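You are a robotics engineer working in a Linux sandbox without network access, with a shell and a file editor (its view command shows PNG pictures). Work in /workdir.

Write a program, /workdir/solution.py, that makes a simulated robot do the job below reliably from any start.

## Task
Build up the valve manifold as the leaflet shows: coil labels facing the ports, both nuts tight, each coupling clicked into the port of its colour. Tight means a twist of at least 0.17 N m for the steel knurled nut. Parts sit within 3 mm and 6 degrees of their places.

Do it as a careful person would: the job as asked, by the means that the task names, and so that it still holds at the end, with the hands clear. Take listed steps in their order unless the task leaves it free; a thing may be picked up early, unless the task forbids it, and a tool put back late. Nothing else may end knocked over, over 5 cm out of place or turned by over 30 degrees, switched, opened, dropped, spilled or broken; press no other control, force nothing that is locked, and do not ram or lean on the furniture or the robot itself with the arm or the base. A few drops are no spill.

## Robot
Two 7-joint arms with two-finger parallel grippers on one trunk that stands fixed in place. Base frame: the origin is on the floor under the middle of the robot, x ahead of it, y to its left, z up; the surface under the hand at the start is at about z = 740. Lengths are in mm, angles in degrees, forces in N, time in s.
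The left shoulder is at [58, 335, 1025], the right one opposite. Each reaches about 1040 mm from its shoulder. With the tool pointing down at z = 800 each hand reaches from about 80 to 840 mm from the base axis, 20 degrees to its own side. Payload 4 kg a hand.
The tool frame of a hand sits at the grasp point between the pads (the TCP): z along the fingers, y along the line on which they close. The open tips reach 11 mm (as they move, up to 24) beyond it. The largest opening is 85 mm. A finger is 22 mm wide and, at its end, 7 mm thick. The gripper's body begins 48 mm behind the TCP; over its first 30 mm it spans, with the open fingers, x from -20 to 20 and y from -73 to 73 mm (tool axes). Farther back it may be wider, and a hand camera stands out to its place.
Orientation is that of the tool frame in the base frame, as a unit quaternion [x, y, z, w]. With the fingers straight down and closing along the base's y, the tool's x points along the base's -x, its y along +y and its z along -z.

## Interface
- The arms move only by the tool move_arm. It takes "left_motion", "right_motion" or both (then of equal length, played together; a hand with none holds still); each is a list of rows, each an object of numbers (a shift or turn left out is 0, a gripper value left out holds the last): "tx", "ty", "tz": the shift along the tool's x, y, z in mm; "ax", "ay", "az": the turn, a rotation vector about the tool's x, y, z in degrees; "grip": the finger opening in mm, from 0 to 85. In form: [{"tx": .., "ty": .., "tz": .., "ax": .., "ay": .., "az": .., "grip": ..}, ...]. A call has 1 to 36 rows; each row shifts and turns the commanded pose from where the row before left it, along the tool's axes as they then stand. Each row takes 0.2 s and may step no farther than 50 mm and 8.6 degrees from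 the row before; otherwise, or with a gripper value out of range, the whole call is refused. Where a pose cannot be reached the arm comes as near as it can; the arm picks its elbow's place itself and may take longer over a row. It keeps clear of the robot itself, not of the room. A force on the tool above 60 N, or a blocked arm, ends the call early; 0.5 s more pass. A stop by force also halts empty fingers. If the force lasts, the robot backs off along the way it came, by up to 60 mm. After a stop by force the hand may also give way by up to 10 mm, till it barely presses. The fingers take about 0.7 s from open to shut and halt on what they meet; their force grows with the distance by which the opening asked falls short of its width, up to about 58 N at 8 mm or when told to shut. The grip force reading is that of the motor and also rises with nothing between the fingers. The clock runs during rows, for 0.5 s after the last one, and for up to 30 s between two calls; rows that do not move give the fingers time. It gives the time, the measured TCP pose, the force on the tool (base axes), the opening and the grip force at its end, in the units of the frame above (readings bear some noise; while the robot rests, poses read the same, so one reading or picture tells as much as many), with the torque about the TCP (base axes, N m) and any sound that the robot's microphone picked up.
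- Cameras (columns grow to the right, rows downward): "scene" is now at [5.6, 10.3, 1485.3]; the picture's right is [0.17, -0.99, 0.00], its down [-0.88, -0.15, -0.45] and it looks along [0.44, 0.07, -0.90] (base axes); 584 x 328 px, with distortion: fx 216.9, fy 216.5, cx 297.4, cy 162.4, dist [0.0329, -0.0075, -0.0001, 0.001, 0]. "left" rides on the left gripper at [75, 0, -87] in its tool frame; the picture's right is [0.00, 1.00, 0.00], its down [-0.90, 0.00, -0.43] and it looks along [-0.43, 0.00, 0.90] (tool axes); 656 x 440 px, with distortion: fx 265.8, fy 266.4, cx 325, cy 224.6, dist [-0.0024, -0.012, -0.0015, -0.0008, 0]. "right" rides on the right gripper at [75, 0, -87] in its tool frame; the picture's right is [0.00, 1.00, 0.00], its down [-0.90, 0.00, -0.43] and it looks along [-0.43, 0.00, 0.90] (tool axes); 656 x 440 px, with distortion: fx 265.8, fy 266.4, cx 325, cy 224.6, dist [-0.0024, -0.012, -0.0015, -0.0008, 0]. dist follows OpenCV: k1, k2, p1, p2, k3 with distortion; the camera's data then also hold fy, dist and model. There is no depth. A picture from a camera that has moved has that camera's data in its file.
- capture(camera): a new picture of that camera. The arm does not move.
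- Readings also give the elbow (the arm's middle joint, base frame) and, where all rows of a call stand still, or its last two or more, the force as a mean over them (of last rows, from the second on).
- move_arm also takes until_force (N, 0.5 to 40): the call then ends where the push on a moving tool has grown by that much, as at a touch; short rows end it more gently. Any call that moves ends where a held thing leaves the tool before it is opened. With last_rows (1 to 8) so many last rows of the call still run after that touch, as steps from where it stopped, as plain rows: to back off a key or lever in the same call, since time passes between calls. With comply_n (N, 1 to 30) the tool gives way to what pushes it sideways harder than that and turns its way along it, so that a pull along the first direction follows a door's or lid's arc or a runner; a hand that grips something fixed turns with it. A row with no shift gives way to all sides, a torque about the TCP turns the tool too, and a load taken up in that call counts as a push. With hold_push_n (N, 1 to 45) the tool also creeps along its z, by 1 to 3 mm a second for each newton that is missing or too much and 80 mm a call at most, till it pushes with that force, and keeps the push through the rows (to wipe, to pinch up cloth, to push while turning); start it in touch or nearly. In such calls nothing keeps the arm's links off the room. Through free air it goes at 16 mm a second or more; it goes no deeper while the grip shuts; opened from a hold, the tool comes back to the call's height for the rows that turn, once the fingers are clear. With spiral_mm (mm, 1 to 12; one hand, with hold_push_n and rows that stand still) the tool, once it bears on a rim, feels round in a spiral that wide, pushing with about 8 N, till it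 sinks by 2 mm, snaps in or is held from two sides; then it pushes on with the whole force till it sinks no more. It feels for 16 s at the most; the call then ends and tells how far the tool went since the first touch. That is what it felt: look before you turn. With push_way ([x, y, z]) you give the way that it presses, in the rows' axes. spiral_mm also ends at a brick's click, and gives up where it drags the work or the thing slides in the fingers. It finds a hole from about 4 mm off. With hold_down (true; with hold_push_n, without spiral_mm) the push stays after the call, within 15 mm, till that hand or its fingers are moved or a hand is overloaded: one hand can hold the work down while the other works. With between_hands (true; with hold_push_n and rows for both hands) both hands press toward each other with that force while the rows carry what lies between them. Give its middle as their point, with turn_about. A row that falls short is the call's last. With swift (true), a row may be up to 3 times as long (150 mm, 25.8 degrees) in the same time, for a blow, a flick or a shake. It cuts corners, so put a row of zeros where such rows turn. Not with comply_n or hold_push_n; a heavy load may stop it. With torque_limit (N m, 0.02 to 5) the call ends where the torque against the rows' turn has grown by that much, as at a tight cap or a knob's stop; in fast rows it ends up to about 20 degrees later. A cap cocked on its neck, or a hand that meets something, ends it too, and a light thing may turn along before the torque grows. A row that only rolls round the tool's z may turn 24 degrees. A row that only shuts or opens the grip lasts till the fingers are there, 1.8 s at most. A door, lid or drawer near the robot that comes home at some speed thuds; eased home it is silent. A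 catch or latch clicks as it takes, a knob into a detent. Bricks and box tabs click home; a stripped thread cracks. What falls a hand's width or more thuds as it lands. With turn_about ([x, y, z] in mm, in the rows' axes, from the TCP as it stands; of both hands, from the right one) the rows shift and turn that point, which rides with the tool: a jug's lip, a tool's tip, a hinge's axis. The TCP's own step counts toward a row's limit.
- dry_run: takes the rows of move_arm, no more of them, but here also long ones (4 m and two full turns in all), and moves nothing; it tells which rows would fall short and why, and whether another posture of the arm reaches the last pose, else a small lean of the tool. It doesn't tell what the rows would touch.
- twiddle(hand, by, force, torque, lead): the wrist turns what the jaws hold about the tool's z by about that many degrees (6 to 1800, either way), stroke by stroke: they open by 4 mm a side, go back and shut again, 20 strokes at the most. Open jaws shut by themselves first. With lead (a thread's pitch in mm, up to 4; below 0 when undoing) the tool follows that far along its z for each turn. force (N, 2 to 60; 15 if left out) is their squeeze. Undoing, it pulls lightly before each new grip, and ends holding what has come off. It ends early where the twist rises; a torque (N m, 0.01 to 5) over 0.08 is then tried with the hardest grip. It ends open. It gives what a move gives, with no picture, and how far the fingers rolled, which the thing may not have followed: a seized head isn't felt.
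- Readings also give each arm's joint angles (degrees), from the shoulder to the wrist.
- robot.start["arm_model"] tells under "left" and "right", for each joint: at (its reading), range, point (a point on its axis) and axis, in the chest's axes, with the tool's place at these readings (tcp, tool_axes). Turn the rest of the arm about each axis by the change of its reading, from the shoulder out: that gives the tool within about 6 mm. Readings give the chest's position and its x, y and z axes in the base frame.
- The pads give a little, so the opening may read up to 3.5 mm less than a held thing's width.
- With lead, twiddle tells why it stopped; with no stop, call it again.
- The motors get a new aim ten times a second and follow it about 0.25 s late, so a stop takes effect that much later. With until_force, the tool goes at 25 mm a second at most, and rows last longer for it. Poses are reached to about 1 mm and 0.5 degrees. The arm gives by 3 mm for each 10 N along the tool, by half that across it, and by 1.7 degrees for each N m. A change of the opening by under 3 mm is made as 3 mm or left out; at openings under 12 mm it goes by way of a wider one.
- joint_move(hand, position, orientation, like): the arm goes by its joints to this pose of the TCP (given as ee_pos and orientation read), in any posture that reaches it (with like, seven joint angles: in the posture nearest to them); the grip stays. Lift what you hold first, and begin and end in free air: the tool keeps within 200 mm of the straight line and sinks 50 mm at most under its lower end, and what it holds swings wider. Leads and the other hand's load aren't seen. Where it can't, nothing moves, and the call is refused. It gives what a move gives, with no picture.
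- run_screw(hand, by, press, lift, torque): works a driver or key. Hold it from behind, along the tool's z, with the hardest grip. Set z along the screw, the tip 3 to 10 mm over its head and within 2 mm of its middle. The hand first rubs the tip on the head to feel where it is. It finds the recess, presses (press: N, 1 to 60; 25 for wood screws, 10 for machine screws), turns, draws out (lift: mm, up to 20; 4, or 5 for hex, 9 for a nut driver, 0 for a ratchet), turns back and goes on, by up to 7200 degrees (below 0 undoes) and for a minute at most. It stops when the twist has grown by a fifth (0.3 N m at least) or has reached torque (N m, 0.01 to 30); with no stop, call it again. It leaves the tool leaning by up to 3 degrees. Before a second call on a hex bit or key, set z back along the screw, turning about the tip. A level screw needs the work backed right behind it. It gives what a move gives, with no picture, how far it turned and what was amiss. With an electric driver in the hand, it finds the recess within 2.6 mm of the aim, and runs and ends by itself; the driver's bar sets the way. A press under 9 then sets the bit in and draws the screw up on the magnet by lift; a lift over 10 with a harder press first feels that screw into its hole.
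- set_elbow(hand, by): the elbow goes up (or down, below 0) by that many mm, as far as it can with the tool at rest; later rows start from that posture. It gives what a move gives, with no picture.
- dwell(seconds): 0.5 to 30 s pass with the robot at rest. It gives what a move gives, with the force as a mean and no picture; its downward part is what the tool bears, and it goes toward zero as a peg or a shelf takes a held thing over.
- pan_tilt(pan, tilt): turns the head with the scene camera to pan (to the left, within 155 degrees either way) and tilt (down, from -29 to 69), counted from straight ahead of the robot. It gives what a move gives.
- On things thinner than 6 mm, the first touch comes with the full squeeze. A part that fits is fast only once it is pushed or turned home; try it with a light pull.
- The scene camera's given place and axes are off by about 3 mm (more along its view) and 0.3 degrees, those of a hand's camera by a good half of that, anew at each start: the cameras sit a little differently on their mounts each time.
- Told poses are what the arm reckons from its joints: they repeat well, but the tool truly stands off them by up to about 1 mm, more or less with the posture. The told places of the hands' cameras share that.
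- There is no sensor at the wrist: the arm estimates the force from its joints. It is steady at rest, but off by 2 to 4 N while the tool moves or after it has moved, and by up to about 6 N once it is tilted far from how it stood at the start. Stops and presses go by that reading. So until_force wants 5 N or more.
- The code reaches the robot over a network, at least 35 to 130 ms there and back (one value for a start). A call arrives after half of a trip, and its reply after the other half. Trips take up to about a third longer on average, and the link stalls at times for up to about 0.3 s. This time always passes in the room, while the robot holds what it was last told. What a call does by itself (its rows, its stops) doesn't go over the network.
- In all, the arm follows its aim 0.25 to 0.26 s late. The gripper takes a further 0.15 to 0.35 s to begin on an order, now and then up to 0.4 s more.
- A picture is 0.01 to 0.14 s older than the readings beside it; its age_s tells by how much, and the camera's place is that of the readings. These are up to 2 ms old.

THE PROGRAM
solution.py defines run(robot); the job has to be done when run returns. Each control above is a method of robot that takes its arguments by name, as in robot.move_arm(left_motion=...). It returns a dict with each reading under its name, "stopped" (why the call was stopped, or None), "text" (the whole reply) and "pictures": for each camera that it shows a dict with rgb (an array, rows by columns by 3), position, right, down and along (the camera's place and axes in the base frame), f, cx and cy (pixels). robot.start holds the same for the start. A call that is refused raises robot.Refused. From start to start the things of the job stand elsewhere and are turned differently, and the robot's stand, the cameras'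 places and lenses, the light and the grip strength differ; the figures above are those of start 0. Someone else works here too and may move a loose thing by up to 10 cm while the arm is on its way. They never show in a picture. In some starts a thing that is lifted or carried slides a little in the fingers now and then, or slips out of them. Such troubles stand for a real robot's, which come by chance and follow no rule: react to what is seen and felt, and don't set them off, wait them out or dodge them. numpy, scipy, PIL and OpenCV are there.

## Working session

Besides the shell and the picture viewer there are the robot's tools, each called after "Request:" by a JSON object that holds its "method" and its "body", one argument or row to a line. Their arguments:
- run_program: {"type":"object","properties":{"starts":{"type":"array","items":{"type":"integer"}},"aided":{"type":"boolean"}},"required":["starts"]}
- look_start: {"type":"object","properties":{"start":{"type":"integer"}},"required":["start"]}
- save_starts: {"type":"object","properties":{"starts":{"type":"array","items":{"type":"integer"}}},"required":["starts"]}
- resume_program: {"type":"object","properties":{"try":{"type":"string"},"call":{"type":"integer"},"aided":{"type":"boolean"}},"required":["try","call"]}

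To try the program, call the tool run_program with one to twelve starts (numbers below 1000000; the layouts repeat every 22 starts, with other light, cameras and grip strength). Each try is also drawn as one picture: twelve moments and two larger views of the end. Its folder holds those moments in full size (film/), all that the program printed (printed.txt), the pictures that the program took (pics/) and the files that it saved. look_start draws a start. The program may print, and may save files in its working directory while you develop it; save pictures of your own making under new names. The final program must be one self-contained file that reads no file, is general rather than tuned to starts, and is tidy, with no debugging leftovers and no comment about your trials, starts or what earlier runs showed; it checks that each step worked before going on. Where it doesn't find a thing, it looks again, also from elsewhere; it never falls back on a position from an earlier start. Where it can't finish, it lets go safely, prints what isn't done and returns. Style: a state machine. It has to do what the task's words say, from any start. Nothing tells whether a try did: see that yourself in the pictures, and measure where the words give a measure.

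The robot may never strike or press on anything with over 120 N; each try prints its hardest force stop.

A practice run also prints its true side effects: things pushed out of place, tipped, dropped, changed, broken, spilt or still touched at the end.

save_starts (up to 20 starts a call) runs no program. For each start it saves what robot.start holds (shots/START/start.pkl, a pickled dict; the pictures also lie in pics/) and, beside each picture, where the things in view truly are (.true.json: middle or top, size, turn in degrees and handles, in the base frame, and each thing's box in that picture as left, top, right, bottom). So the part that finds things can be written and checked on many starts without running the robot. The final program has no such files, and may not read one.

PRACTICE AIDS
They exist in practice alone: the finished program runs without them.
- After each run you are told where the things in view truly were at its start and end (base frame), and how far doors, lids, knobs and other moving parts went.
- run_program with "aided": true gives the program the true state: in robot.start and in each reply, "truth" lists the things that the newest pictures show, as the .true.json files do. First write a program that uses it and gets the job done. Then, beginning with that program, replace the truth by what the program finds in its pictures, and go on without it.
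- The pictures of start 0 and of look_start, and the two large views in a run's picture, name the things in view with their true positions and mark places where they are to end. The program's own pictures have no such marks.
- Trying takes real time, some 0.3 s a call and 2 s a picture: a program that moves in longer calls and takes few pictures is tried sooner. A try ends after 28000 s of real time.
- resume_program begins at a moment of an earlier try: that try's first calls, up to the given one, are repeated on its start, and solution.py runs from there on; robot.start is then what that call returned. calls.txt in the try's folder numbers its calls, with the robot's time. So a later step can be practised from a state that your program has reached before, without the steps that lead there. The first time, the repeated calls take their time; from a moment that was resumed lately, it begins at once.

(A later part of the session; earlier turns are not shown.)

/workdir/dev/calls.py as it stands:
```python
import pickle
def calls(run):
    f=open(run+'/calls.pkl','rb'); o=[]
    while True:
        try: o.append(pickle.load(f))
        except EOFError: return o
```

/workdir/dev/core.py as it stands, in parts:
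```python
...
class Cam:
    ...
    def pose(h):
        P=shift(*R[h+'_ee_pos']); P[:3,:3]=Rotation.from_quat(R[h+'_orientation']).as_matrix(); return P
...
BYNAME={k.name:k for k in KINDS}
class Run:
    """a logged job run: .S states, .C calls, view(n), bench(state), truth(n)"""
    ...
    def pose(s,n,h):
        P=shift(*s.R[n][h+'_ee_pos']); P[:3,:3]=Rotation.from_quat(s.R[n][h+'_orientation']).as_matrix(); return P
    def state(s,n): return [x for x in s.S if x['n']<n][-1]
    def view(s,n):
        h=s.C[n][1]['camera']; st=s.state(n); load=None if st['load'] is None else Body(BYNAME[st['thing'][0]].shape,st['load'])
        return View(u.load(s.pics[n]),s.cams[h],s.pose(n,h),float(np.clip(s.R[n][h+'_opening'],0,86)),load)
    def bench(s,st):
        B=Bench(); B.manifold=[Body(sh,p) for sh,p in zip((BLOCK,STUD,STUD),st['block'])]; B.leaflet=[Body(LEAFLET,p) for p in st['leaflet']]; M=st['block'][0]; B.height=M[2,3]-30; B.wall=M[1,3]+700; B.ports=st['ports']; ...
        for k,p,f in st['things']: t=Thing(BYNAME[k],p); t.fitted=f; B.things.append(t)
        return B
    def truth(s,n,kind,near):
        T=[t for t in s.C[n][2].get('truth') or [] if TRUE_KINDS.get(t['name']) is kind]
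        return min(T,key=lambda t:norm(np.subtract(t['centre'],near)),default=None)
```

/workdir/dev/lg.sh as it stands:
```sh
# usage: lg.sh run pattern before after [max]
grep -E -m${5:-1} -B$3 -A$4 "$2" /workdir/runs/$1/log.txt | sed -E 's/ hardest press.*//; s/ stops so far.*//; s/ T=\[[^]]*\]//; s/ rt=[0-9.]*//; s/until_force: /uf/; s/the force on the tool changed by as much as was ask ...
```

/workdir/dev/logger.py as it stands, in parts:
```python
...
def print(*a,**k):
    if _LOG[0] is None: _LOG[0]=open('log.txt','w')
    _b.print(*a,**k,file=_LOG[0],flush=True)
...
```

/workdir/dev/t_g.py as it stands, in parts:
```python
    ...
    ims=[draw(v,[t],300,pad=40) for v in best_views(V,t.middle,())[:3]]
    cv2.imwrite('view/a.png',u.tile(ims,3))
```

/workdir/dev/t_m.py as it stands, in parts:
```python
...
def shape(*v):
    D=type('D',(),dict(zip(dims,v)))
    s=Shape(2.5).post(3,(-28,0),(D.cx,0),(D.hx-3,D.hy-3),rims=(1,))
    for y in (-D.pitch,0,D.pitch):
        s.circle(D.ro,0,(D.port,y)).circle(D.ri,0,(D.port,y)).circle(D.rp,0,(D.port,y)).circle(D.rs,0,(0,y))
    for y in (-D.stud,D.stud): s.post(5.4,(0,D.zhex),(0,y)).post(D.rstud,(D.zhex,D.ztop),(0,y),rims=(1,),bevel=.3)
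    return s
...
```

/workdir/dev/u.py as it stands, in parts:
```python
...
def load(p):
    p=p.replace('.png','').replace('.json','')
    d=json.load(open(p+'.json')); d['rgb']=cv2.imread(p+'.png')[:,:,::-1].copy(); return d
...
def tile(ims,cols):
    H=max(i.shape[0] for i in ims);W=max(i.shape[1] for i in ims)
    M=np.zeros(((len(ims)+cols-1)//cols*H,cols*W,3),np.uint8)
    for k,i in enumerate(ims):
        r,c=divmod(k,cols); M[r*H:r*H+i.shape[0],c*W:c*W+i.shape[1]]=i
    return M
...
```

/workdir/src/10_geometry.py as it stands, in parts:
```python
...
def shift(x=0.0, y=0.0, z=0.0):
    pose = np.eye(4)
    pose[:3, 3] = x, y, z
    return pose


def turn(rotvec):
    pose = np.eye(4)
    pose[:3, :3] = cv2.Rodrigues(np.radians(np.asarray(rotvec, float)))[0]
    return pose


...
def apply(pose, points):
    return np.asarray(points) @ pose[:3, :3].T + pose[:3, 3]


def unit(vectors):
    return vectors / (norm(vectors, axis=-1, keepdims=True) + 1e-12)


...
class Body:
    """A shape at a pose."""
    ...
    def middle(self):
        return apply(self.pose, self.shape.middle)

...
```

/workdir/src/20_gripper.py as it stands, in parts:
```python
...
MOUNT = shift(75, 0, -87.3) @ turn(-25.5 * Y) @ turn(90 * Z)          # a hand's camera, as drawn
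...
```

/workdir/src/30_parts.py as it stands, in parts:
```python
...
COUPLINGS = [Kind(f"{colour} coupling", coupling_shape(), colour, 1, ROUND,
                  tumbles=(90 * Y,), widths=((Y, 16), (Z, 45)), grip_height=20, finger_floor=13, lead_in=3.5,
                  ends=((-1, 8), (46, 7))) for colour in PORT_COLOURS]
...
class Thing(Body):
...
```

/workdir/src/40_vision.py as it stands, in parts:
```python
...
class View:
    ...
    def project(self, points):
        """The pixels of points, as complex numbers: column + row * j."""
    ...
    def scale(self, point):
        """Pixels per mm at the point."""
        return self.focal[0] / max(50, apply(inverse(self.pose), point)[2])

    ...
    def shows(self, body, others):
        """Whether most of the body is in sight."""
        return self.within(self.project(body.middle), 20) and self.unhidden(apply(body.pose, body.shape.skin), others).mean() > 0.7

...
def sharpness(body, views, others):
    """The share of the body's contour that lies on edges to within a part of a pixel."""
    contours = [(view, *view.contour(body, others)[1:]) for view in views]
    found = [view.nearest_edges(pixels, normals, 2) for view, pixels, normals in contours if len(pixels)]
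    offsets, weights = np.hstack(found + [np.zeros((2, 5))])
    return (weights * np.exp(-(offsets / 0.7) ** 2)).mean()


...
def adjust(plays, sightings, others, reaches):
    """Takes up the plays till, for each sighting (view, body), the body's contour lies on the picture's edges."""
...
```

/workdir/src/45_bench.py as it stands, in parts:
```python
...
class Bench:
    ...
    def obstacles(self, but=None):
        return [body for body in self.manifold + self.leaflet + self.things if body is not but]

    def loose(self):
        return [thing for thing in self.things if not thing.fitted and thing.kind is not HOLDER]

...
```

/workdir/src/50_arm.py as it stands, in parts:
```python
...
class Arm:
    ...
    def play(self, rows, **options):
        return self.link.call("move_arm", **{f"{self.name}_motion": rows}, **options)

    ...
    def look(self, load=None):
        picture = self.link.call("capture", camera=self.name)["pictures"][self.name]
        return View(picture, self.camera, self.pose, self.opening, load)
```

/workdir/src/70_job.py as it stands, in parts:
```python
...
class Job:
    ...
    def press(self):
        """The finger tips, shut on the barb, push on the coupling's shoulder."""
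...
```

Request:
{"method": "run_program", "body": {
  "starts": [2,3,5,7,10,11,12,18,20,21],
  "aided": true
}}

```text
start 2: the program ran to its end; ended at 851 s after 443 calls; force stops 0; side effects: none; picture: runs/016_start2/film.png
truly, at the start (base frame, mm): brass core tube middle [757.0, -125.0, 765.0], turned 73.0 degrees; black solenoid coil middle [602.0, -415.0, 758.0], turned -43.0 degrees; valve plunger middle [550.0, 169.0, 758.0], turned 108.0 degrees; brass core tube middle [630.0, 78.0, 765.0], turned -169.0 degrees; black solenoid coil middle [743.0, -458.0, 758.0], turned -71.0 degrees; valve plunger middle [464.0, -72.0, 758.0], turned 137.0 degrees; brass core tube middle [820.0, 108.0, 765.0], turned -74.0 degrees; black solenoid coil middle [754.0, -324.0, 758.0], turned 57.0 degrees; red clamp bar middle [438.0, -212.0, 746.0], turned 128.0 degrees; blue outlet coupling middle [604.0, -36.0, 748.0], turned -98.0 degrees; red outlet coupling middle [668.0, -218.0, 748.0], turned -40.0 degrees; green outlet coupling middle [698.0, -45.0, 748.0], turned 54.0 degrees; steel knurled nut middle [340.0, -419.0, 748.0], turned 57.0 degrees; steel knurled nut middle [757.0, -173.0, 748.0], turned -52.0 degrees; valve parts holder middle [555.0, 45.0, 749.0], turned -90.0 degrees
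truly, at the end (base frame, mm): brass core tube middle [617.0, -156.0, 790.0], turned 88.0 degrees; black solenoid coil middle [623.0, -156.0, 788.0], turned -90.0 degrees; brass core tube middle [617.0, -210.0, 790.0], turned 175.0 degrees; black solenoid coil middle [624.0, -210.0, 788.0], turned -90.0 degrees; brass core tube middle [617.0, -264.0, 790.0], turned -120.0 degrees; black solenoid coil middle [623.0, -264.0, 788.0], turned -90.0 degrees; red clamp bar middle [618.0, -210.0, 812.0], turned 90.0 degrees; blue outlet coupling middle [573.0, -156.0, 781.0], turned 96.0 degrees; red outlet coupling middle [573.0, -210.0, 781.0], turned -31.0 degrees; green outlet coupling middle [573.0, -264.0, 781.0], turned 168.0 degrees; steel knurled nut middle [617.0, -112.0, 832.0], turned 162.0 degrees; steel knurled nut middle [617.0, -308.0, 832.0], turned -50.0 degrees; valve parts holder middle [555.0, 45.0, 749.0], turned -90.0 degrees
tasks left 0

start 3: the program ran to its end; ended at 646 s after 333 calls; force stops 0; side effects: none; picture: runs/016_start3/film.png
truly, at the start (base frame, mm): valve plunger middle [390.0, 43.0, 758.0], turned 82.0 degrees; brass core tube middle [774.0, -102.0, 765.0], turned 8.0 degrees; black solenoid coil middle [453.0, -142.0, 758.0], turned -19.0 degrees; valve plunger middle [605.0, 247.0, 763.0], turned 125.0 degrees; brass core tube middle [485.0, 27.0, 765.0], turned 54.0 degrees; black solenoid coil middle [707.0, -404.0, 758.0], turned -169.0 degrees; valve plunger middle [541.0, 66.0, 758.0], turned 47.0 degrees; brass core tube middle [528.0, -50.0, 765.0], turned 111.0 degrees; black solenoid coil middle [495.0, -431.0, 758.0], turned -158.0 degrees; red clamp bar middle [695.0, -30.0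, 746.0], turned 101.0 degrees; blue outlet coupling middle [459.0, 166.0, 748.0], turned 27.0 degrees; red outlet coupling middle [616.0, 107.0, 748.0], turned 86.0 degrees; green outlet coupling middle [484.0, 284.0, 748.0], turned 119.0 degrees; steel knurled nut middle [555.0, -410.0, 748.0], turned 170.0 degrees; steel knurled nut middle [686.0, -237.0, 748.0], turned 40.0 degrees; valve parts holder middle [612.0, 195.0, 749.0], turned -108.0 degrees
truly, at the end (base frame, mm): black solenoid coil middle [623.0, -165.0, 788.0], turned -90.0 degrees; black solenoid coil middle [623.0, -56.0, 788.0], turned -90.0 degrees; black solenoid coil middle [624.0, -110.0, 788.0], turned -90.0 degrees; red clamp bar middle [617.0, -110.0, 812.0], turned 90.0 degrees; blue outlet coupling middle [459.0, 166.0, 748.0], turned 27.0 degrees; red outlet coupling middle [616.0, 107.0, 748.0], turned 86.0 degrees; green outlet coupling middle [484.0, 284.0, 748.0], turned 119.0 degrees; steel knurled nut middle [617.0, -12.0, 832.0], turned -161.0 degrees; steel knurled nut middle [617.0, -208.0, 832.0], turned 25.0 degrees; valve parts holder middle [612.0, 195.0, 749.0], turned -108.0 degrees
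tasks left 7

start 5: the program ran to its end; ended at 903 s after 518 calls; force stops 1, the hardest at 60 N; side effects: none; picture: runs/016_start5/film.png
truly, at the start (base frame, mm): valve plunger middle [726.0, 112.0, 758.0], turned -44.0 degrees; brass core tube middle [539.0, -117.0, 765.0], turned -99.0 degrees; black solenoid coil middle [666.0, -313.0, 758.0], turned -56.0 degrees; valve plunger middle [496.0, -55.0, 758.0], turned 10.0 degrees; brass core tube middle [547.0, -52.0, 765.0], turned 98.0 degrees; black solenoid coil middle [623.0, -441.0, 758.0], turned 81.0 degrees; valve plunger middle [678.0, 322.0, 758.0], turned 124.0 degrees; brass core tube middle [463.0, 113.0, 765.0], turned 119.0 degrees; black solenoid coil middle [462.0, -187.0, 758.0], turned -84.0 degrees; red clamp bar middle [775.0, -166.0, 746.0], turned 90.0 degrees; blue outlet coupling middle [456.0, 39.0, 748.0], turned -165.0 degrees; red outlet coupling middle [810.0, 251.0, 748.0], turned -82.0 degrees; green outlet coupling middle [543.0, 23.0, 748.0], turned 30.0 degrees; steel knurled nut middle [796.0, -329.0, 748.0], turned 174.0 degrees; steel knurled nut middle [575.0, -277.0, 748.0], turned -17.0 degrees; valve parts holder middle [605.0, 145.0, 749.0], turned -90.0 degrees
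truly, at the end (base frame, mm): black solenoid coil middle [674.0, -110.0, 788.0], turned -90.0 degrees; black solenoid coil middle [673.0, -163.0, 788.0], turned -90.0 degrees; black solenoid coil middle [674.0, -56.0, 788.0], turned -90.0 degrees; red clamp bar middle [667.0, -109.0, 812.0], turned 90.0 degrees; blue outlet coupling middle [456.0, 39.0, 748.0], turned -165.0 degrees; red outlet coupling middle [836.0, 234.0, 748.0], turned 10.0 degrees; green outlet coupling middle [623.0, -164.0, 781.0], turned 180.0 degrees; steel knurled nut middle [666.0, -208.0, 826.0], turned -135.0 degrees; steel knurled nut middle [667.0, -12.0, 832.0], turned -2.0 degrees; valve parts holder middle [605.0, 145.0, 749.0], turned -90.0 degrees; manifold leaflet middle [957.0, -106.0, 873.0], turned -90.0 degrees
tasks left 5

start 7: the program ran to its end; ended at 1618 s after 993 calls; force stops 0; side effects: wv nut1 on the floor; picture: runs/016_start7/film.png
truly, at the start (base frame, mm): valve plunger middle [512.0, 35.0, 758.0], turned -49.0 degrees; brass core tube middle [761.0, 38.0, 765.0], turned -21.0 degrees; black solenoid coil middle [568.0, -419.0, 758.0], turned -88.0 degrees; valve plunger middle [823.0, 96.0, 758.0], turned 111.0 degrees; brass core tube middle [412.0, -121.0, 765.0], turned 149.0 degrees; black solenoid coil middle [512.0, -224.0, 758.0], turned -98.0 degrees; valve plunger middle [482.0, -143.0, 758.0], turned 86.0 degrees; brass core tube middle [578.0, 193.0, 765.0], turned 70.0 degrees; black solenoid coil middle [688.0, -543.0, 758.0], turned 72.0 degrees; red clamp bar middle [736.0, -228.0, 746.0], turned 88.0 degrees; blue outlet coupling middle [693.0, 31.0, 748.0], turned -112.0 degrees; red outlet coupling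 middle [685.0, -36.0, 748.0], turned 50.0 degrees; green outlet coupling middle [514.0, -64.0, 748.0], turned -139.0 degrees; steel knurled nut middle [598.0, -369.0, 748.0], turned -160.0 degrees; steel knurled nut middle [690.0, -462.0, 748.0], turned -58.0 degrees; valve parts holder middle [605.0, 45.0, 749.0], turned -90.0 degrees
truly, at the end (base frame, mm): black solenoid coil middle [673.0, -156.0, 788.0], turned -90.0 degrees; black solenoid coil middle [673.0, -210.0, 788.0], turned -90.0 degrees; black solenoid coil middle [674.0, -263.0, 788.0], turned -90.0 degrees; red clamp bar middle [668.0, -210.0, 812.0], turned 90.0 degrees; blue outlet coupling middle [693.0, 31.0, 748.0], turned -112.0 degrees; red outlet coupling middle [685.0, -36.0, 748.0], turned 50.0 degrees; green outlet coupling middle [514.0, -64.0, 748.0], turned -139.0 degrees; steel knurled nut middle [666.0, -112.0, 826.0], turned -74.0 degrees; valve parts holder middle [605.0, 45.0, 749.0], turned -90.0 degrees; manifold leaflet middle [942.0, -184.0, 873.0], turned -100.0 degrees
tasks left 11

start 10: the program ran to its end; ended at 912 s after 482 calls; force stops 0; side effects: none; picture: runs/016_start10/film.png
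truly, at the start (base frame, mm): valve plunger middle [757.0, 50.0, 758.0], turned -167.0 degrees; brass core tube middle [469.0, -23.0, 765.0], turned 28.0 degrees; black solenoid coil middle [411.0, -185.0, 758.0], turned 99.0 degrees; valve plunger middle [763.0, -50.0, 758.0], turned -72.0 degrees; brass core tube middle [463.0, -249.0, 765.0], turned -167.0 degrees; black solenoid coil middle [397.0, -251.0, 758.0], turned 53.0 degrees; valve plunger middle [741.0, -150.0, 758.0], turned -160.0 degrees; brass core tube middle [480.0, -152.0, 765.0], turned -28.0 degrees; black solenoid coil middle [508.0, -365.0, 758.0], turned -15.0 degrees; red clamp bar middle [721.0, -299.0, 746.0], turned -84.0 degrees; blue outlet coupling middle [721.0, -51.0, 748.0], turned 96.0 degrees; red outlet coupling middle [672.0, -252.0, 748.0], turned -88.0 degrees; green outlet coupling middle [531.0, -185.0, 748.0], turned -116.0 degrees; steel knurled nut middle [594.0, -384.0, 748.0], turned 69.0 degrees; steel knurled nut middle [424.0, -431.0, 748.0], turned -100.0 degrees; valve parts holder middle [555.0, 45.0, 749.0], turned -90.0 degrees
truly, at the end (base frame, mm): brass core tube middle [617.0, -156.0, 790.0], turned -3.0 degrees; black solenoid coil middle [624.0, -209.0, 788.0], turned -90.0 degrees; brass core tube middle [617.0, -264.0, 790.0], turned -167.0 degrees; black solenoid coil middle [624.0, -265.0, 788.0], turned -90.0 degrees; brass core tube middle [617.0, -210.0, 790.0], turned -45.0 degrees; black solenoid coil middle [624.0, -156.0, 788.0], turned -91.0 degrees; red clamp bar middle [618.0, -210.0, 812.0], turned -90.0 degrees; blue outlet coupling middle [573.0, -156.0, 781.0], turned 49.0 degrees; red outlet coupling middle [573.0, -210.0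, 781.0], turned 170.0 degrees; green outlet coupling middle [573.0, -264.0, 781.0], turned 168.0 degrees; steel knurled nut middle [617.0, -112.0, 832.0], turned 113.0 degrees; steel knurled nut middle [617.0, -308.0, 832.0], turned -42.0 degrees; valve parts holder middle [555.0, 45.0, 749.0], turned -90.0 degrees
tasks left 0

start 11: the program ran to its end; ended at 891 s after 454 calls; force stops 0; side effects: none; picture: runs/016_start11/film.png
truly, at the start (base frame, mm): valve plunger middle [471.0, -107.0, 758.0], turned -92.0 degrees; brass core tube middle [698.0, 214.0, 765.0], turned -119.0 degrees; black solenoid coil middle [435.0, -183.0, 758.0], turned 84.0 degrees; valve plunger middle [529.0, -109.0, 745.0], turned 80.0 degrees; brass core tube middle [695.0, 102.0, 765.0], turned -172.0 degrees; black solenoid coil middle [755.0, -468.0, 758.0], turned 16.0 degrees; valve plunger middle [709.0, -68.0, 758.0], turned -103.0 degrees; brass core tube middle [752.0, -89.0, 765.0], turned 4.0 degrees; black solenoid coil middle [440.0, -265.0, 758.0], turned 89.0 degrees; red clamp bar middle [683.0, -206.0, 746.0], turned -93.0 degrees; blue outlet coupling middle [486.0, -45.0, 748.0], turned -164.0 degrees; red outlet coupling middle [466.0, 115.0, 748.0], turned 96.0 degrees; green outlet coupling middle [652.0, 166.0, 748.0], turned 75.0 degrees; steel knurled nut middle [768.0, -35.0, 748.0], turned 25.0 degrees; steel knurled nut middle [614.0, -394.0, 748.0], turned -47.0 degrees; valve parts holder middle [555.0, 95.0, 749.0], turned -90.0 degrees
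truly, at the end (base frame, mm): brass core tube middle [617.0, -214.0, 790.0], turned -149.0 degrees; black solenoid coil middle [624.0, -160.0, 788.0], turned -90.0 degrees; brass core tube middle [617.0, -160.0, 790.0], turned 143.0 degrees; black solenoid coil middle [623.0, -106.0, 788.0], turned -90.0 degrees; brass core tube middle [617.0, -106.0, 790.0], turned 34.0 degrees; black solenoid coil middle [624.0, -214.0, 788.0], turned -90.0 degrees; red clamp bar middle [617.0, -159.0, 812.0], turned -90.0 degrees; blue outlet coupling middle [573.0, -106.0, 781.0], turned -164.0 degrees; red outlet coupling middle [573.0, -160.0, 781.0], turned -166.0 degrees; green outlet coupling middle [573.0, -214.0, 781.0], turned -163.0 degrees; steel knurled nut middle [617.0, -258.0, 832.0], turned 55.0 degrees; steel knurled nut middle [617.0, -62.0, 832.0], turned -1.0 degrees; valve parts holder middle [555.0, 95.0, 749.0], turned -90.0 degrees
tasks left 0

start 12: the program ran to its end; ended at 1099 s after 554 calls; force stops 0; side effects: none; picture: runs/016_start12/film.png
truly, at the start (base frame, mm): valve plunger middle [688.0, 46.0, 758.0], turned -21.0 degrees; brass core tube middle [768.0, -142.0, 765.0], turned 89.0 degrees; black solenoid coil middle [592.0, -499.0, 758.0], turned 20.0 degrees; valve plunger middle [559.0, -131.0, 758.0], turned 116.0 degrees; brass core tube middle [507.0, -30.0, 765.0], turned 56.0 degrees; black solenoid coil middle [397.0, -481.0, 758.0], turned -58.0 degrees; valve plunger middle [685.0, 11.0, 758.0], turned -84.0 degrees; brass core tube middle [822.0, 125.0, 765.0], turned 160.0 degrees; black solenoid coil middle [526.0, -249.0, 758.0], turned -32.0 degrees; red clamp bar middle [431.0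, -132.0, 746.0], turned 147.0 degrees; blue outlet coupling middle [781.0, -28.0, 748.0], turned -103.0 degrees; red outlet coupling middle [752.0, 122.0, 748.0], turned 136.0 degrees; green outlet coupling middle [831.0, 42.0, 748.0], turned 77.0 degrees; steel knurled nut middle [695.0, -379.0, 748.0], turned -11.0 degrees; steel knurled nut middle [741.0, -189.0, 748.0], turned 106.0 degrees; valve parts holder middle [605.0, 45.0, 749.0], turned -90.0 degrees
truly, at the end (base frame, mm): brass core tube middle [667.0, -210.0, 790.0], turned 89.0 degrees; black solenoid coil middle [674.0, -156.0, 788.0], turned -90.0 degrees; brass core tube middle [667.0, -156.0, 790.0], turned 41.0 degrees; black solenoid coil middle [674.0, -264.0, 788.0], turned -90.0 degrees; black solenoid coil middle [674.0, -210.0, 788.0], turned -90.0 degrees; red clamp bar middle [666.0, -210.0, 812.0], turned 90.0 degrees; blue outlet coupling middle [623.0, -156.0, 781.0], turned -101.0 degrees; red outlet coupling middle [623.0, -210.0, 781.0], turned 169.0 degrees; green outlet coupling middle [623.0, -264.0, 781.0], turned 148.0 degrees; steel knurled nut middle [667.0, -112.0, 832.0], turned 18.0 degrees; steel knurled nut middle [667.0, -308.0, 832.0], turned 105.0 degrees; valve parts holder middle [605.0, 45.0, 749.0], turned -90.0 degrees
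tasks left 0

start 18: the program ran to its end; ended at 849 s after 439 calls; force stops 0; side effects: none; picture: runs/016_start18/film.png
truly, at the start (base frame, mm): valve plunger middle [411.0, -86.0, 758.0], turned 17.0 degrees; brass core tube middle [389.0, 33.0, 765.0], turned 129.0 degrees; black solenoid coil middle [500.0, -49.0, 758.0], turned 157.0 degrees; valve plunger middle [707.0, -176.0, 758.0], turned -59.0 degrees; brass core tube middle [547.0, -110.0, 765.0], turned -5.0 degrees; black solenoid coil middle [546.0, -371.0, 758.0], turned 86.0 degrees; valve plunger middle [702.0, 68.0, 745.0], turned 101.0 degrees; brass core tube middle [635.0, -343.0, 765.0], turned -133.0 degrees; black solenoid coil middle [791.0, -430.0, 758.0], turned 25.0 degrees; red clamp bar middle [749.0, -108.0, 746.0], turned 89.0 degrees; blue outlet coupling middle [610.0, 242.0, 748.0], turned -126.0 degrees; red outlet coupling middle [573.0, -166.0, 748.0], turned 33.0 degrees; green outlet coupling middle [732.0, 98.0, 748.0], turned 104.0 degrees; steel knurled nut middle [735.0, -365.0, 748.0], turned -78.0 degrees; steel knurled nut middle [807.0, -345.0, 748.0], turned 43.0 degrees; valve parts holder middle [624.0, 107.0, 749.0], turned -71.0 degrees
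truly, at the end (base frame, mm): brass core tube middle [667.0, -214.0, 790.0], turned 84.0 degrees; black solenoid coil middle [674.0, -106.0, 788.0], turned -90.0 degrees; brass core tube middle [667.0, -160.0, 790.0], turned -19.0 degrees; black solenoid coil middle [673.0, -160.0, 788.0], turned -90.0 degrees; brass core tube middle [667.0, -106.0, 790.0], turned -119.0 degrees; black solenoid coil middle [674.0, -214.0, 788.0], turned -90.0 degrees; red clamp bar middle [668.0, -160.0, 812.0], turned 90.0 degrees; blue outlet coupling middle [610.0, 242.0, 748.0], turned -126.0 degrees; red outlet coupling middle [573.0, -166.0, 748.0], turned 33.0 degrees; green outlet coupling middle [623.0, -214.0, 781.0], turned -169.0 degrees; steel knurled nut middle [667.0, -62.0, 832.0], turned -47.0 degrees; steel knurled nut middle [667.0, -258.0, 832.0], turned 56.0 degrees; valve parts holder middle [624.0, 107.0, 749.0], turned -71.0 degrees; manifold leaflet middle [986.0, -230.0, 873.0], turned -87.0 degrees
tasks left 5

start 20: the program ran to its end; ended at 780 s after 362 calls; force stops 0; side effects: none; picture: runs/016_start20/film.png
truly, at the start (base frame, mm): valve plunger middle [714.0, 67.0, 758.0], turned 116.0 degrees; brass core tube middle [487.0, -46.0, 765.0], turned 0.0 degrees; black solenoid coil middle [826.0, -252.0, 758.0], turned 27.0 degrees; valve plunger middle [462.0, 2.0, 758.0], turned 128.0 degrees; brass core tube middle [796.0, -116.0, 765.0], turned -80.0 degrees; black solenoid coil middle [424.0, -360.0, 758.0], turned -147.0 degrees; valve plunger middle [656.0, 215.0, 758.0], turned -80.0 degrees; brass core tube middle [587.0, -213.0, 765.0], turned 97.0 degrees; black solenoid coil middle [591.0,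 -356.0, 758.0], turned -51.0 degrees; red clamp bar middle [732.0, -231.0, 746.0], turned 82.0 degrees; blue outlet coupling middle [790.0, 89.0, 748.0], turned -144.0 degrees; red outlet coupling middle [812.0, -184.0, 748.0], turned -37.0 degrees; green outlet coupling middle [450.0, 83.0, 748.0], turned 31.0 degrees; steel knurled nut middle [524.0, -224.0, 748.0], turned -177.0 degrees; steel knurled nut middle [595.0, -567.0, 748.0], turned 64.0 degrees; valve parts holder middle [605.0, 95.0, 749.0], turned -90.0 degrees
truly, at the end (base frame, mm): black solenoid coil middle [674.0, -106.0, 788.0], turned -90.0 degrees; red clamp bar middle [667.0, -159.0, 812.0], turned 90.0 degrees; blue outlet coupling middle [790.0, 89.0, 748.0], turned -144.0 degrees; red outlet coupling middle [812.0, -184.0, 748.0], turned -37.0 degrees; green outlet coupling middle [450.0, 83.0, 748.0], turned 31.0 degrees; steel knurled nut middle [667.0, -62.0, 832.0], turned 131.0 degrees; valve parts holder middle [605.0, 95.0, 749.0], turned -90.0 degrees
tasks left 7

start 21: the program ran to its end; ended at 954 s after 497 calls; force stops 0; side effects: none; picture: runs/016_start21/film.png
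truly, at the start (base frame, mm): valve plunger middle [623.0, -278.0, 758.0], turned -87.0 degrees; brass core tube middle [731.0, 120.0, 765.0], turned 153.0 degrees; black solenoid coil middle [531.0, -50.0, 758.0], turned 161.0 degrees; valve plunger middle [551.0, 11.0, 758.0], turned 120.0 degrees; brass core tube middle [454.0, 58.0, 765.0], turned 143.0 degrees; black solenoid coil middle [549.0, -262.0, 758.0], turned 100.0 degrees; valve plunger middle [661.0, 166.0, 758.0], turned 55.0 degrees; brass core tube middle [536.0, -133.0, 765.0], turned -5.0 degrees; black solenoid coil middle [744.0, -546.0, 758.0], turned -171.0 degrees; red clamp bar middle [825.0, -240.0, 746.0], turned -99.0 degrees; blue outlet coupling middle [735.0, -53.0, 748.0], turned 113.0 degrees; red outlet coupling middle [602.0, -112.0, 748.0], turned -119.0 degrees; green outlet coupling middle [791.0, -11.0, 748.0], turned -41.0 degrees; steel knurled nut middle [614.0, -512.0, 748.0], turned 6.0 degrees; steel knurled nut middle [763.0, -226.0, 748.0], turned 120.0 degrees; valve parts holder middle [655.0, 45.0, 749.0], turned -90.0 degrees
truly, at the end (base frame, mm): black solenoid coil middle [723.0, -210.0, 788.0], turned -90.0 degrees; brass core tube middle [717.0, -156.0, 790.0], turned 128.0 degrees; black solenoid coil middle [724.0, -264.0, 788.0], turned -90.0 degrees; brass core tube middle [717.0, -210.0, 790.0], turned -9.0 degrees; black solenoid coil middle [724.0, -155.0, 788.0], turned -89.0 degrees; red clamp bar middle [717.0, -210.0, 812.0], turned -90.0 degrees; blue outlet coupling middle [673.0, -156.0, 781.0], turned -101.0 degrees; red outlet coupling middle [673.0, -210.0, 781.0], turned -165.0 degrees; green outlet coupling middle [673.0, -264.0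, 781.0], turned -177.0 degrees; steel knurled nut middle [717.0, -112.0, 832.0], turned 38.0 degrees; steel knurled nut middle [717.0, -308.0, 832.0], turned 105.0 degrees
tasks left 0
```

```bash
cd /workdir && cat > dev/hs.sh <<'E'
# hitch summary of runs
for d in /workdir/runs/$1*; do echo "## ${d##*/}"; grep -E "^Hitch|leant|Traceback|Error|heard: [^s]" $d/log.txt | sed -E 's/^ +(#[0-9]+).*rt=[0-9.]*/\1/; s/ hardest.*//; s/stopped in row [0-9]* \([a-z ]*\): //; s/; the commanded.*//' | cut -c1-130 | uniq -c | head -${2:-8}; done
E
bash dev/hs.sh 016
```

```text
## 016_start10
      1 Hitch: the red coupling lies the other way round
      2 Hitch: joint_move was refused: it found no way there; nothing moved
## 016_start11
      1 Hitch: the plunger lies the other way round
      1 Hitch: the right hand was stopped: the held thing left the tool
## 016_start12
      3 Hitch: the plunger is not where it was
      2 Hitch: joint_move was refused: it found no way there; nothing moved
      3 Hitch: the red coupling lies the other way round
      1 Hitch: the red coupling did not click
      2 Hitch: the blue coupling lies the other way round
## 016_start18
      1 Hitch: the plunger is not where it was
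      6 Hitch: the green coupling lies the other way round
      9 Hitch: the red coupling lies the other way round
## 016_start2
## 016_start20
      9 Hitch: the green coupling lies the other way round
## 016_start21
      1 Hitch: the green coupling did not click
## 016_start3
      1 Hitch: the fingers missed the coil
      9 Hitch: the green coupling lies the other way round
## 016_start5
      1 #299 heard: thud the held thing left the tool
      1 Hitch: the right hand was stopped: the held thing left the tool
      2 Hitch: the green coupling lies the other way round
      1 Hitch: the green coupling did not click
      1 Hitch: the fingers missed the red coupling
      2 Hitch: the red coupling lies the other way round
      4 Hitch: the fingers missed the red coupling
      2 Hitch: the red coupling lies the other way round
## 016_start7
      2 Hitch: the right hand was stopped: the held thing left the tool
      1 Hitch: the fingers missed the nut
      1 Hitch: the right hand was stopped: the held thing left the tool
      2 Hitch: the fingers missed the nut
      1 #429 heard: thud, thud
      6 Hitch: no nut is found within reach
```

```bash
cd /workdir && L="bash dev/lg.sh"; $L 016_start11 "Hitch: the right hand" 4 3; echo; $L 016_start3 "missed the coil" 2 0; echo; $L 016_start5 "Hitch: the right hand" 4 0; echo; $L 016_start5 "missed the red" 4 0 2; echo; $L 016_start7 "Hitch: the (right|fin)" 2 0 6; $L 016_start7 "thud, thud" 3 0; echo;  $L 016_start21 "did not click" 11 0
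```

```text
 pinpoint True [435.5,-182.3,758.7] moved [0.1,0.0,-0.1] sharp 0.51
== grasp fit coil
 #231 t=443.2  r {1} p=[441.8,-183.0,785.6] yaw=-185.2 tilt=0.1 F=[-0.4,0.7,-2.1] o=31.9 j=[21,36,0,113,0,31,-26]
 #232 t=444.5  r {6} p=[440.9,-183.0,831.5] yaw=-185.2 tilt=0.1 F=[0.0,1.0,-3.0] o=0.0 j=[21,30,0,111,0,38,-26] stopped in row 4 (right hand): the held thing left the tool; the commanded pose is now the measured one
Hitch: the right hand was stopped: stopped in row 4 (right hand): the held thing left the tool; the commanded pose is now the measured one
== recover fit coil
 #233 t=445.9  r {1} p=[440.9,-183.0,831.7] yaw=-185.2 tilt=0.1 F=[0.0,0.9,-2.9] o=52.3 j=[21,30,0,111,0,38,-26]
== search fit coil

== grasp fit coil
 #212 t=395.0  l {1} p=[448.1,-154.1,787.1] yaw=71.4 tilt=15.0 F=[0.5,0.4,-0.3] o=0.0 j=[56,64,-2,50,14,76,47]
Hitch: the fingers missed the coil

 #297 t=503.0  r {1} p=[421.9,-90.4,766.3] yaw=-89.9 tilt=0.4 F=[-0.5,1.6,1.8] o=23.8 j=[40,41,10,109,-12,32,67]
 #298 t=504.7  r {6} p=[422.4,-89.9,826.3] yaw=-89.9 tilt=0.2 F=[0.5,0.9,-0.4] o=23.8 j=[42,34,12,106,-10,41,66]
== carry fit nut
 #299 t=507.2  r {14} p=[621.7,-186.3,910.4] yaw=-114.7 tilt=0.5 F=[0.7,0.5,0.2] o=0.0 j=[24,44,20,68,-14,71,61] heard: thud stopped in row 10 (right hand): the held thing left the tool; the commanded pose is now the measured one
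Hitch: the right hand was stopped: stopped in row 10 (right hand): the held thing left the tool; the commanded pose is now the measured one

 #404 capture left pic109
 pinpoint True [810.1,250.5,748.8] moved [-0.1,-0.1,0.3] sharp 0.48
== grasp fit red coupling
 #405 t=730.3  l {1} p=[804.4,248.7,774.0] yaw=-173.4 tilt=15.3 F=[-2.9,-2.5,3.0] o=21.8 j=[7,65,-2,49,6,51,-17]
Hitch: the fingers missed the red coupling
--
 #433 capture left pic119
 pinpoint True [812.9,249.2,748.1] moved [-0.1,-0.2,0.1] sharp 0.47
== grasp fit red coupling
 #434 t=784.6  l {1} p=[807.5,247.1,773.8] yaw=6.5 tilt=15.0 F=[-1.4,-0.8,3.7] o=21.8 j=[2,67,-16,46,22,54,156]
Hitch: the fingers missed the red coupling

 #281 t=481.6  r {1} p=[688.2,-461.7,765.5] yaw=-105.0 tilt=0.1 F=[-1.8,-0.5,2.3] o=23.2 j=[1,63,31,59,-30,65,104]
 #282 t=483.1  r {6} p=[687.9,-462.3,825.9] yaw=-105.1 tilt=0.1 F=[-1.9,0.1,-1.1] o=0.0 j=[0,59,31,57,-28,71,102] stopped in row 6 (right hand): the held thing left the tool; the commanded pose is now the measured one
Hitch: the right hand was stopped: stopped in row 6 (right hand): the held thing left the tool; the commanded pose is now the measured one
--
 #304 t=516.9  r {1} p=[597.6,-368.4,766.3] yaw=-120.3 tilt=0.1 F=[-1.1,0.4,1.9] o=23.6 j=[3,49,13,87,-14,45,75]
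 #305 t=518.5  r {6} p=[597.2,-368.7,826.4] yaw=-120.3 tilt=0.1 F=[-0.5,0.3,-0.3] o=0.0 j=[4,44,14,85,-12,53,73] stopped in row 6 (right hand): the held thing left the tool; the commanded pose is now the measured one
Hitch: the right hand was stopped: stopped in row 6 (right hand): the held thing left the tool; the commanded pose is now the measured one
--
== grasp fit nut
 #323 t=549.9  r {1} p=[614.2,-406.3,776.7] yaw=-251.9 tilt=29.9 F=[-2.0,-0.9,0.2] o=0.0 j=[-8,66,30,60,-47,87,-30] stopped in row 1 (right hand): the held thing left the tool; the commanded pose is now the measured one
Hitch: the fingers missed the nut
--
 #362 t=620.8  r {36} p=[459.9,-99.2,836.3] yaw=-155.7 tilt=32.0 F=[-0.4,-0.1,-0.8] o=22.9 j=[14,44,5,93,-36,64,38]
 #363 t=624.9  r {20} p=[363.5,72.2,835.9] yaw=-44.9 tilt=59.9 F=[0.0,-0.8,-0.5] o=0.0 j=[5,64,-33,86,-31,61,129] stopped in row 19 (right hand): the held thing left the tool; the commanded pose is now the measured one
Hitch: the right hand was stopped: stopped in row 19 (right hand): the held thing left the tool; the commanded pose is now the measured one
--
== grasp fit nut
 #401 t=697.7  l {1} p=[345.1,102.1,776.1] yaw=-90.3 tilt=30.2 F=[0.6,-0.5,-0.3] o=0.0 j=[14,38,0,136,-93,29,-13] stopped in row 1 (left hand): the held thing left the tool; the commanded pose is now the measured one
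Hitch: the fingers missed the nut
--
== grasp fit nut
 #427 t=739.1  l {1} p=[339.1,60.8,775.0] yaw=75.5 tilt=30.0 F=[-3.2,-4.1,-0.3] o=0.0 j=[60,48,0,99,24,58,27] stopped in row 1 (left hand): the held thing left the tool; the commanded pose is now the measured one
Hitch: the fingers missed the nut
Hitch: the fingers missed the nut
== recover fit nut
 #428 t=740.4  l {1} p=[339.0,60.7,775.1] yaw=75.5 tilt=30.0 F=[-3.4,-3.8,-0.2] o=42.8 j=[60,48,0,99,24,58,27]
 #429 t=742.2  l {6} p=[339.6,60.4,835.1] yaw=75.5 tilt=30.0 F=[-1.2,-0.4,-1.4] o=42.8 j=[60,41,-1,98,23,65,30] heard: thud, thud

 #384 t=675.5  r {7,uf12.0} p=[673.6,-264.8,826.5] yaw=-180.1 tilt=0.1 F=[0.5,-0.6,-1.9] o=24.1 j=[6,53,0,64,-1,63,-6]
 lower short -0.5 lat [0.2,-0.2]
 #385 t=676.7  r {1} p=[673.6,-264.8,826.4] yaw=-180.1 tilt=0.1 F=[0.5,-0.8,-1.9] o=7.5 j=[6,53,0,64,-1,63,-6]
 #386 t=681.3  r {20,hold_push_n: 20,comply_n: 2} p=[676.5,-264.4,824.8] yaw=-179.9 tilt=2.0 F=[-0.6,-0.4,19.4] o=7.5 j=[6,52,0,66,0,60,-6]
 #387 t=686.1  r {20,hold_push_n: 28,comply_n: 2} p=[675.2,-264.2,824.1] yaw=-180.0 tilt=2.6 F=[-2.4,-0.8,28.8] o=7.5 j=[6,52,1,67,0,58,-6]
 #388 t=690.7  r {20,hold_push_n: 36,comply_n: 2} p=[674.9,-264.1,824.0] yaw=-179.9 tilt=3.0 F=[-4.2,-0.5,36.7] o=7.5 j=[6,52,0,68,0,58,-6]
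 #389 t=695.3  r {20,hold_push_n: 45,comply_n: 2} p=[674.1,-264.1,823.8] yaw=-180.0 tilt=4.0 F=[-5.8,-1.9,46.3] o=7.5 j=[6,51,1,70,0,56,-6]
 #390 t=699.9  r {20,hold_push_n: 45,comply_n: 2} p=[673.6,-264.4,823.6] yaw=-179.9 tilt=4.3 F=[-5.6,-1.2,46.0] o=7.5 j=[6,51,0,70,0,55,-6]
 #391 t=704.5  r {20,hold_push_n: 1,comply_n: 2} p=[667.0,-265.1,821.2] yaw=-180.1 tilt=3.3 F=[1.0,0.7,0.2] o=7.5 j=[6,50,0,71,0,55,-6]
 #392 t=705.8  r {1} p=[665.9,-265.5,819.9] yaw=-180.2 tilt=3.0 F=[-0.2,-2.1,-1.6] o=24.8 j=[6,50,1,71,0,56,-6]
 #393 t=707.6  r {6} p=[665.7,-264.6,879.9] yaw=-180.1 tilt=3.0 F=[0.6,-1.3,-1.9] o=24.8 j=[6,46,1,67,0,63,-6]
Hitch: the green coupling did not click
```

```bash
cd /workdir && cat > dev/sh.py <<'E'
# sh.py size run:n,n ...  -> crops round the current thing (or full picture with f) into view/a.png
from core import *
ims=[]; size=int(sys.argv[1])
for a in sys.argv[2:]:
    run,ns=a.split(':'); R=Run(run)
    for m in ns.split(','):
        n=max(c for c in R.caps if c<=int(m.rstrip('f'))); st=R.state(n); v=R.view(n); k=BYNAME[st['thing'][0]]; b=v.hand[1] if len(v.hand)>1 else Body(k.shape,st['thing'][1])
        if m.endswith('f'): im=cv2.resize(v.rgb[...,::-1],None,fx=size/656,fy=size/656,interpolation=cv2.INTER_AREA)
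        else:
            p=v.project(b.middle); r=max(40,b.shape.reach*1.5)*v.scale(b.middle); s=size/2/r
            im=cv2.warpAffine(v.rgb[...,::-1],np.array([[s,0,size/2-s*p.real],[0,s,size/2-s*p.imag]]),(size,size),flags=cv2.INTER_CUBIC)
            im=(255*(im/255.)**.75).astype(np.uint8)
        im=np.ascontiguousarray(im); cv2.putText(im,f'{run[9:]}:{n}',(3,14),0,.5,(0,255,255)); ims.append(im)
        t=R.truth(n,k,b.middle); print(run,n,st['state'],k.name,b.middle.round(1),b.pose[:3,2].round(2),t and (t['centre'],t['yaw'],t['tilt']))
cv2.imwrite('view/a.png',u.tile(ims,min(len(ims),1500//size)))
E
python3 dev/sh.py 250 016_start7:318,322,396,400,422,426 016_start5:400f,400,404,433 016_start3:207,211; bash dev/lg.sh 016_start10 "joint_move was" 3 7;  bash dev/lg.sh 016_start12 "joint_move was" 2 0;  bash dev/lg.sh 016_start3 "missed the coil" 14 0 | grep -E "pinpoint|review"
```

```text
016_start7 318 approach nut [ 609.8 -394.2  751.1] [ 0.28 -0.96  0.  ] ([610.0, -393.0, 752.0], 17.0, 90)
016_start7 322 approach nut [ 609.8 -394.2  751.1] [ 0.28 -0.96  0.  ] ([610.0, -393.0, 752.0], 17.0, 90)
016_start7 396 approach nut [347.2  89.9 751.1] [-0.01  1.    0.  ] ([348.0, 89.0, 752.0], -180.0, 90)
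016_start7 400 approach nut [347.2  89.9 751.1] [-0.01  1.    0.  ] ([348.0, 89.0, 752.0], -180.0, 90)
016_start7 422 approach nut [342.6  74.8 751.1] [-0.24 -0.97  0.  ] ([343.0, 76.0, 752.0], 167.0, 90)
016_start7 426 approach nut [342.6  74.8 751.1] [-0.24 -0.97  0.  ] ([343.0, 76.0, 752.0], 167.0, 90)
016_start5 400 approach red coupling [809.2 250.9 748.3] [-0.13  0.99  0.  ] ([810.0, 251.0, 748.0], -82.0, 90)
016_start5 400 approach red coupling [809.2 250.9 748.3] [-0.13  0.99  0.  ] ([810.0, 251.0, 748.0], -82.0, 90)
016_start5 404 approach red coupling [809.2 250.9 748.3] [-0.13  0.99  0.  ] ([810.0, 251.0, 748.0], -82.0, 90)
016_start5 433 approach red coupling [812.6 249.2 748.1] [-0.13  0.99  0.  ] ([813.0, 250.0, 748.0], 7.0, 90)
016_start3 207 approach coil [ 453.3 -141.9  758. ] [0. 0. 1.] ([453.0, -142.0, 758.0], -19.0, 0)
016_start3 211 approach coil [ 453.3 -141.9  758. ] [0. 0. 1.] ([477.0, -74.0, 758.0], -15.0, 0)
== carry fit blue coupling
 #396 t=730.1  r {10} p=[692.5,-68.7,986.4] yaw=-84.0 tilt=45.0 F=[1.5,-2.1,2.0] o=15.9 j=[-5,58,-26,44,-23,79,91]
 #397 t=735.9 joint_move r {position: [440.0,-220.0,1010.05],like: [16.53,14.68,0.0,96.24,-0.01,69.09,3.46],orientation: [0.98,0.17,-0.0,0.0]} p=[440.0,-219.8,1010.7] yaw=-159.9 tilt=0.2 F=[0.4,-0.7,3.3] o=15.9 j=[16,14,0,97,0,69,
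Hitch: joint_move was refused: it found no way there; nothing moved
== recover fit blue coupling
 #398 t=737.1  r {3} p=[439.4,-219.9,1029.7] yaw=-159.9 tilt=0.1 F=[0.1,-3.8,0.6] o=15.9 j=[16,13,0,95,0,72,4]
== carry fit blue coupling
 #399 t=738.1  r {2} p=[439.4,-220.0,1029.8] yaw=-159.9 tilt=0.2 F=[0.1,-3.8,0.5] o=15.9 j=[16,13,0,95,0,72,4]
Hitch: joint_move was refused: it found no way there; nothing moved
== recover fit blue coupling
 #400 t=739.3  r {3} p=[439.9,-219.9,1050.2] yaw=-159.9 tilt=0.2 F=[0.8,-2.2,1.5] o=15.9 j=[16,12,0,92,0,76,4]
== carry fit green coupling
 #354 t=659.4  r {10} p=[362.5,-59.6,985.3] yaw=0.1 tilt=45.0 F=[0.5,-0.5,-2.3] o=15.6 j=[15,48,-27,66,-8,105,140]
Hitch: joint_move was refused: it found no way there; nothing moved
 review gone: | ok: coil:0.85
 pinpoint True [452.9,-140.8,757.5] moved [0.1,0.3,-0.4] sharp 0.62
 pinpoint True [453.0,-140.6,757.3] moved [0.1,0.2,-0.3] sharp 0.33
 pinpoint True [453.0,-140.5,757.1] moved [0.1,0.1,-0.2] sharp 0.24
```

View /workdir/view/a.png

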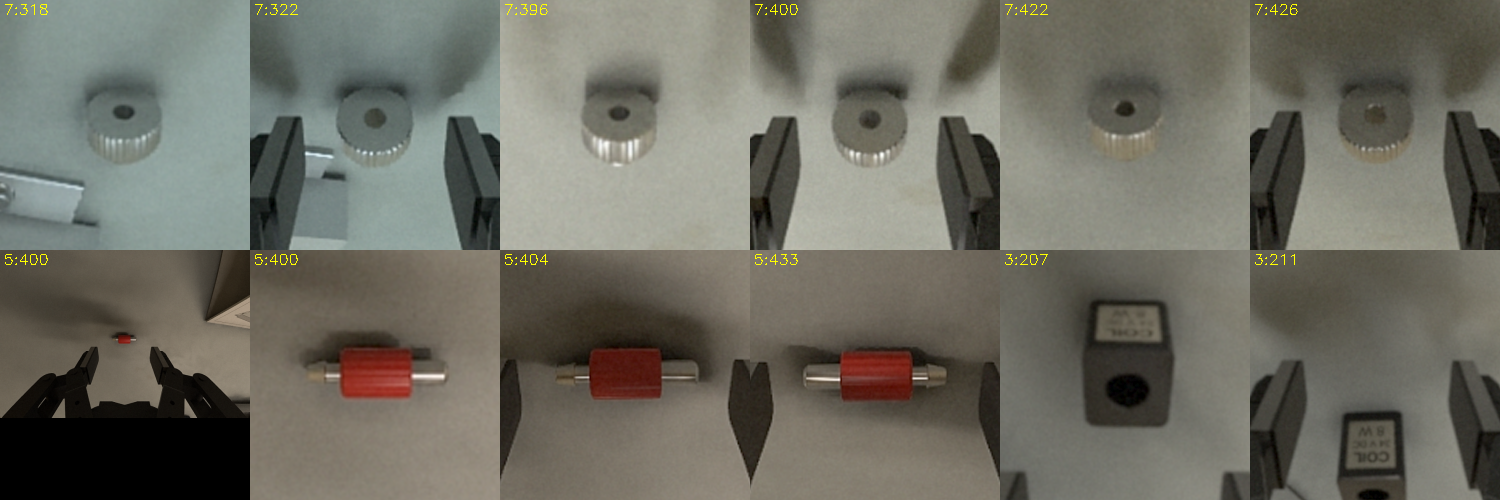

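```bash
cd /workdir
cat > dev/t_flip.py <<'E'
from core import *
D=[]
for run in sorted(glob.glob('runs/01[56]_*')):
    R=Run(run); last={}
    for n in R.caps:
        st=R.state(n)
        if not st['things']: continue
        B=R.bench(st); v=None
        for t in B.loose():
            if t.kind not in COUPLINGS: continue
            T=R.truth(n,t.kind,t.middle)
            if not T or norm(T['centre']-t.middle)>4: continue
            c=-t.pose[:3,2]@apply(turn(T['yaw']*Z),X); eye=(R.pose(n,R.C[n][1]['camera'])@MOUNT)[:3,3]
            if abs(c)<.97 or norm(eye-t.middle)>290 or any(norm(e-eye)<8 for e in last.get(t.kind,[])): continue
            v=v or R.view(n); O=B.obstacles(t)
            if not v.shows(t,O): continue
            last.setdefault(t.kind,[]).append(eye)
            P=t.pose if c>0 else t.pose@shift(z=45)@turn(180*X)
            D.append((run,n,t.kind.name,P))
pickle.dump(D,open('dev/flip.pkl','wb')); print(len(D))
E
cat > dev/t_flip2.py <<'E'
from core import *
D=pickle.load(open('dev/flip.pkl','rb')); out=[]; R=None
for run,n,name,P in D:
    if not R or R.run!=run: R=Run(run)
    v=R.view(n); B=R.bench(R.state(n)); O=[b for b in B.obstacles() if getattr(b,'kind',0) is not BYNAME[name]]; s=[]
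    for f in (0,1):
        t=Thing(BYNAME[name],P@shift(z=45.3*f)@turn(180*f*X)); adjust([t.play(1.5,.5,3)],[(v,t)],O,(3,2,2)); s.append(sharpness(t,[v],O))
    out.append((v.scale(t.middle),unit(v.eye-t.middle)@P[:3,2],s[0]-s[1],int(run.split('start')[1]),n))
o=np.array(out)
for s0,s1 in ((0,1.3),(1.3,1.8),(1.8,9)):
    for c0,c1 in ((-1,-.7),(-.7,-.4),(-.4,.4),(.4,.7),(.7,1)):
        d=o[(o[:,0]>=s0)&(o[:,0]<s1)&(o[:,1]>=c0)&(o[:,1]<c1)]
        if len(d): print(s0,c0,c1,len(d),'mean %.3f sd %.3f wrong %d'%(d[:,2].mean(),d[:,2].std(),(d[:,2]<0).sum()),[f'{int(x[3])}:{int(x[4])}' for x in d if x[2]<0][:5])
E
python3 dev/t_flip.py; python3 dev/t_flip2.py
```

```text
352
0 -1 -0.7 1 mean 0.038 sd 0.000 wrong 0 []
0 -0.7 -0.4 13 mean 0.040 sd 0.033 wrong 2 ['10:269', '7:132']
0 -0.4 0.4 47 mean 0.026 sd 0.050 wrong 15 ['3:277', '3:285', '10:70', '10:167', '10:193']
0 0.4 0.7 18 mean 0.065 sd 0.040 wrong 1 ['10:252']
0 0.7 1 2 mean 0.025 sd 0.016 wrong 0 []
1.3 -1 -0.7 5 mean 0.090 sd 0.057 wrong 1 ['3:274']
1.3 -0.7 -0.4 26 mean 0.085 sd 0.041 wrong 1 ['3:99']
1.3 -0.4 0.4 113 mean 0.059 sd 0.058 wrong 15 ['0:265', '3:277', '10:82', '10:133', '10:201']
1.3 0.4 0.7 26 mean 0.075 sd 0.043 wrong 1 ['10:116']
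1.3 0.7 1 11 mean 0.091 sd 0.042 wrong 0 []
1.8 -1 -0.7 7 mean 0.136 sd 0.029 wrong 0 []
1.8 -0.7 -0.4 10 mean 0.122 sd 0.046 wrong 0 []
1.8 -0.4 0.4 49 mean 0.073 sd 0.067 wrong 4 ['10:280', '10:339', '12:204', '5:357']
1.8 0.4 0.7 15 mean 0.077 sd 0.040 wrong 0 []
1.8 0.7 1 9 mean 0.063 sd 0.044 wrong 0 []
```

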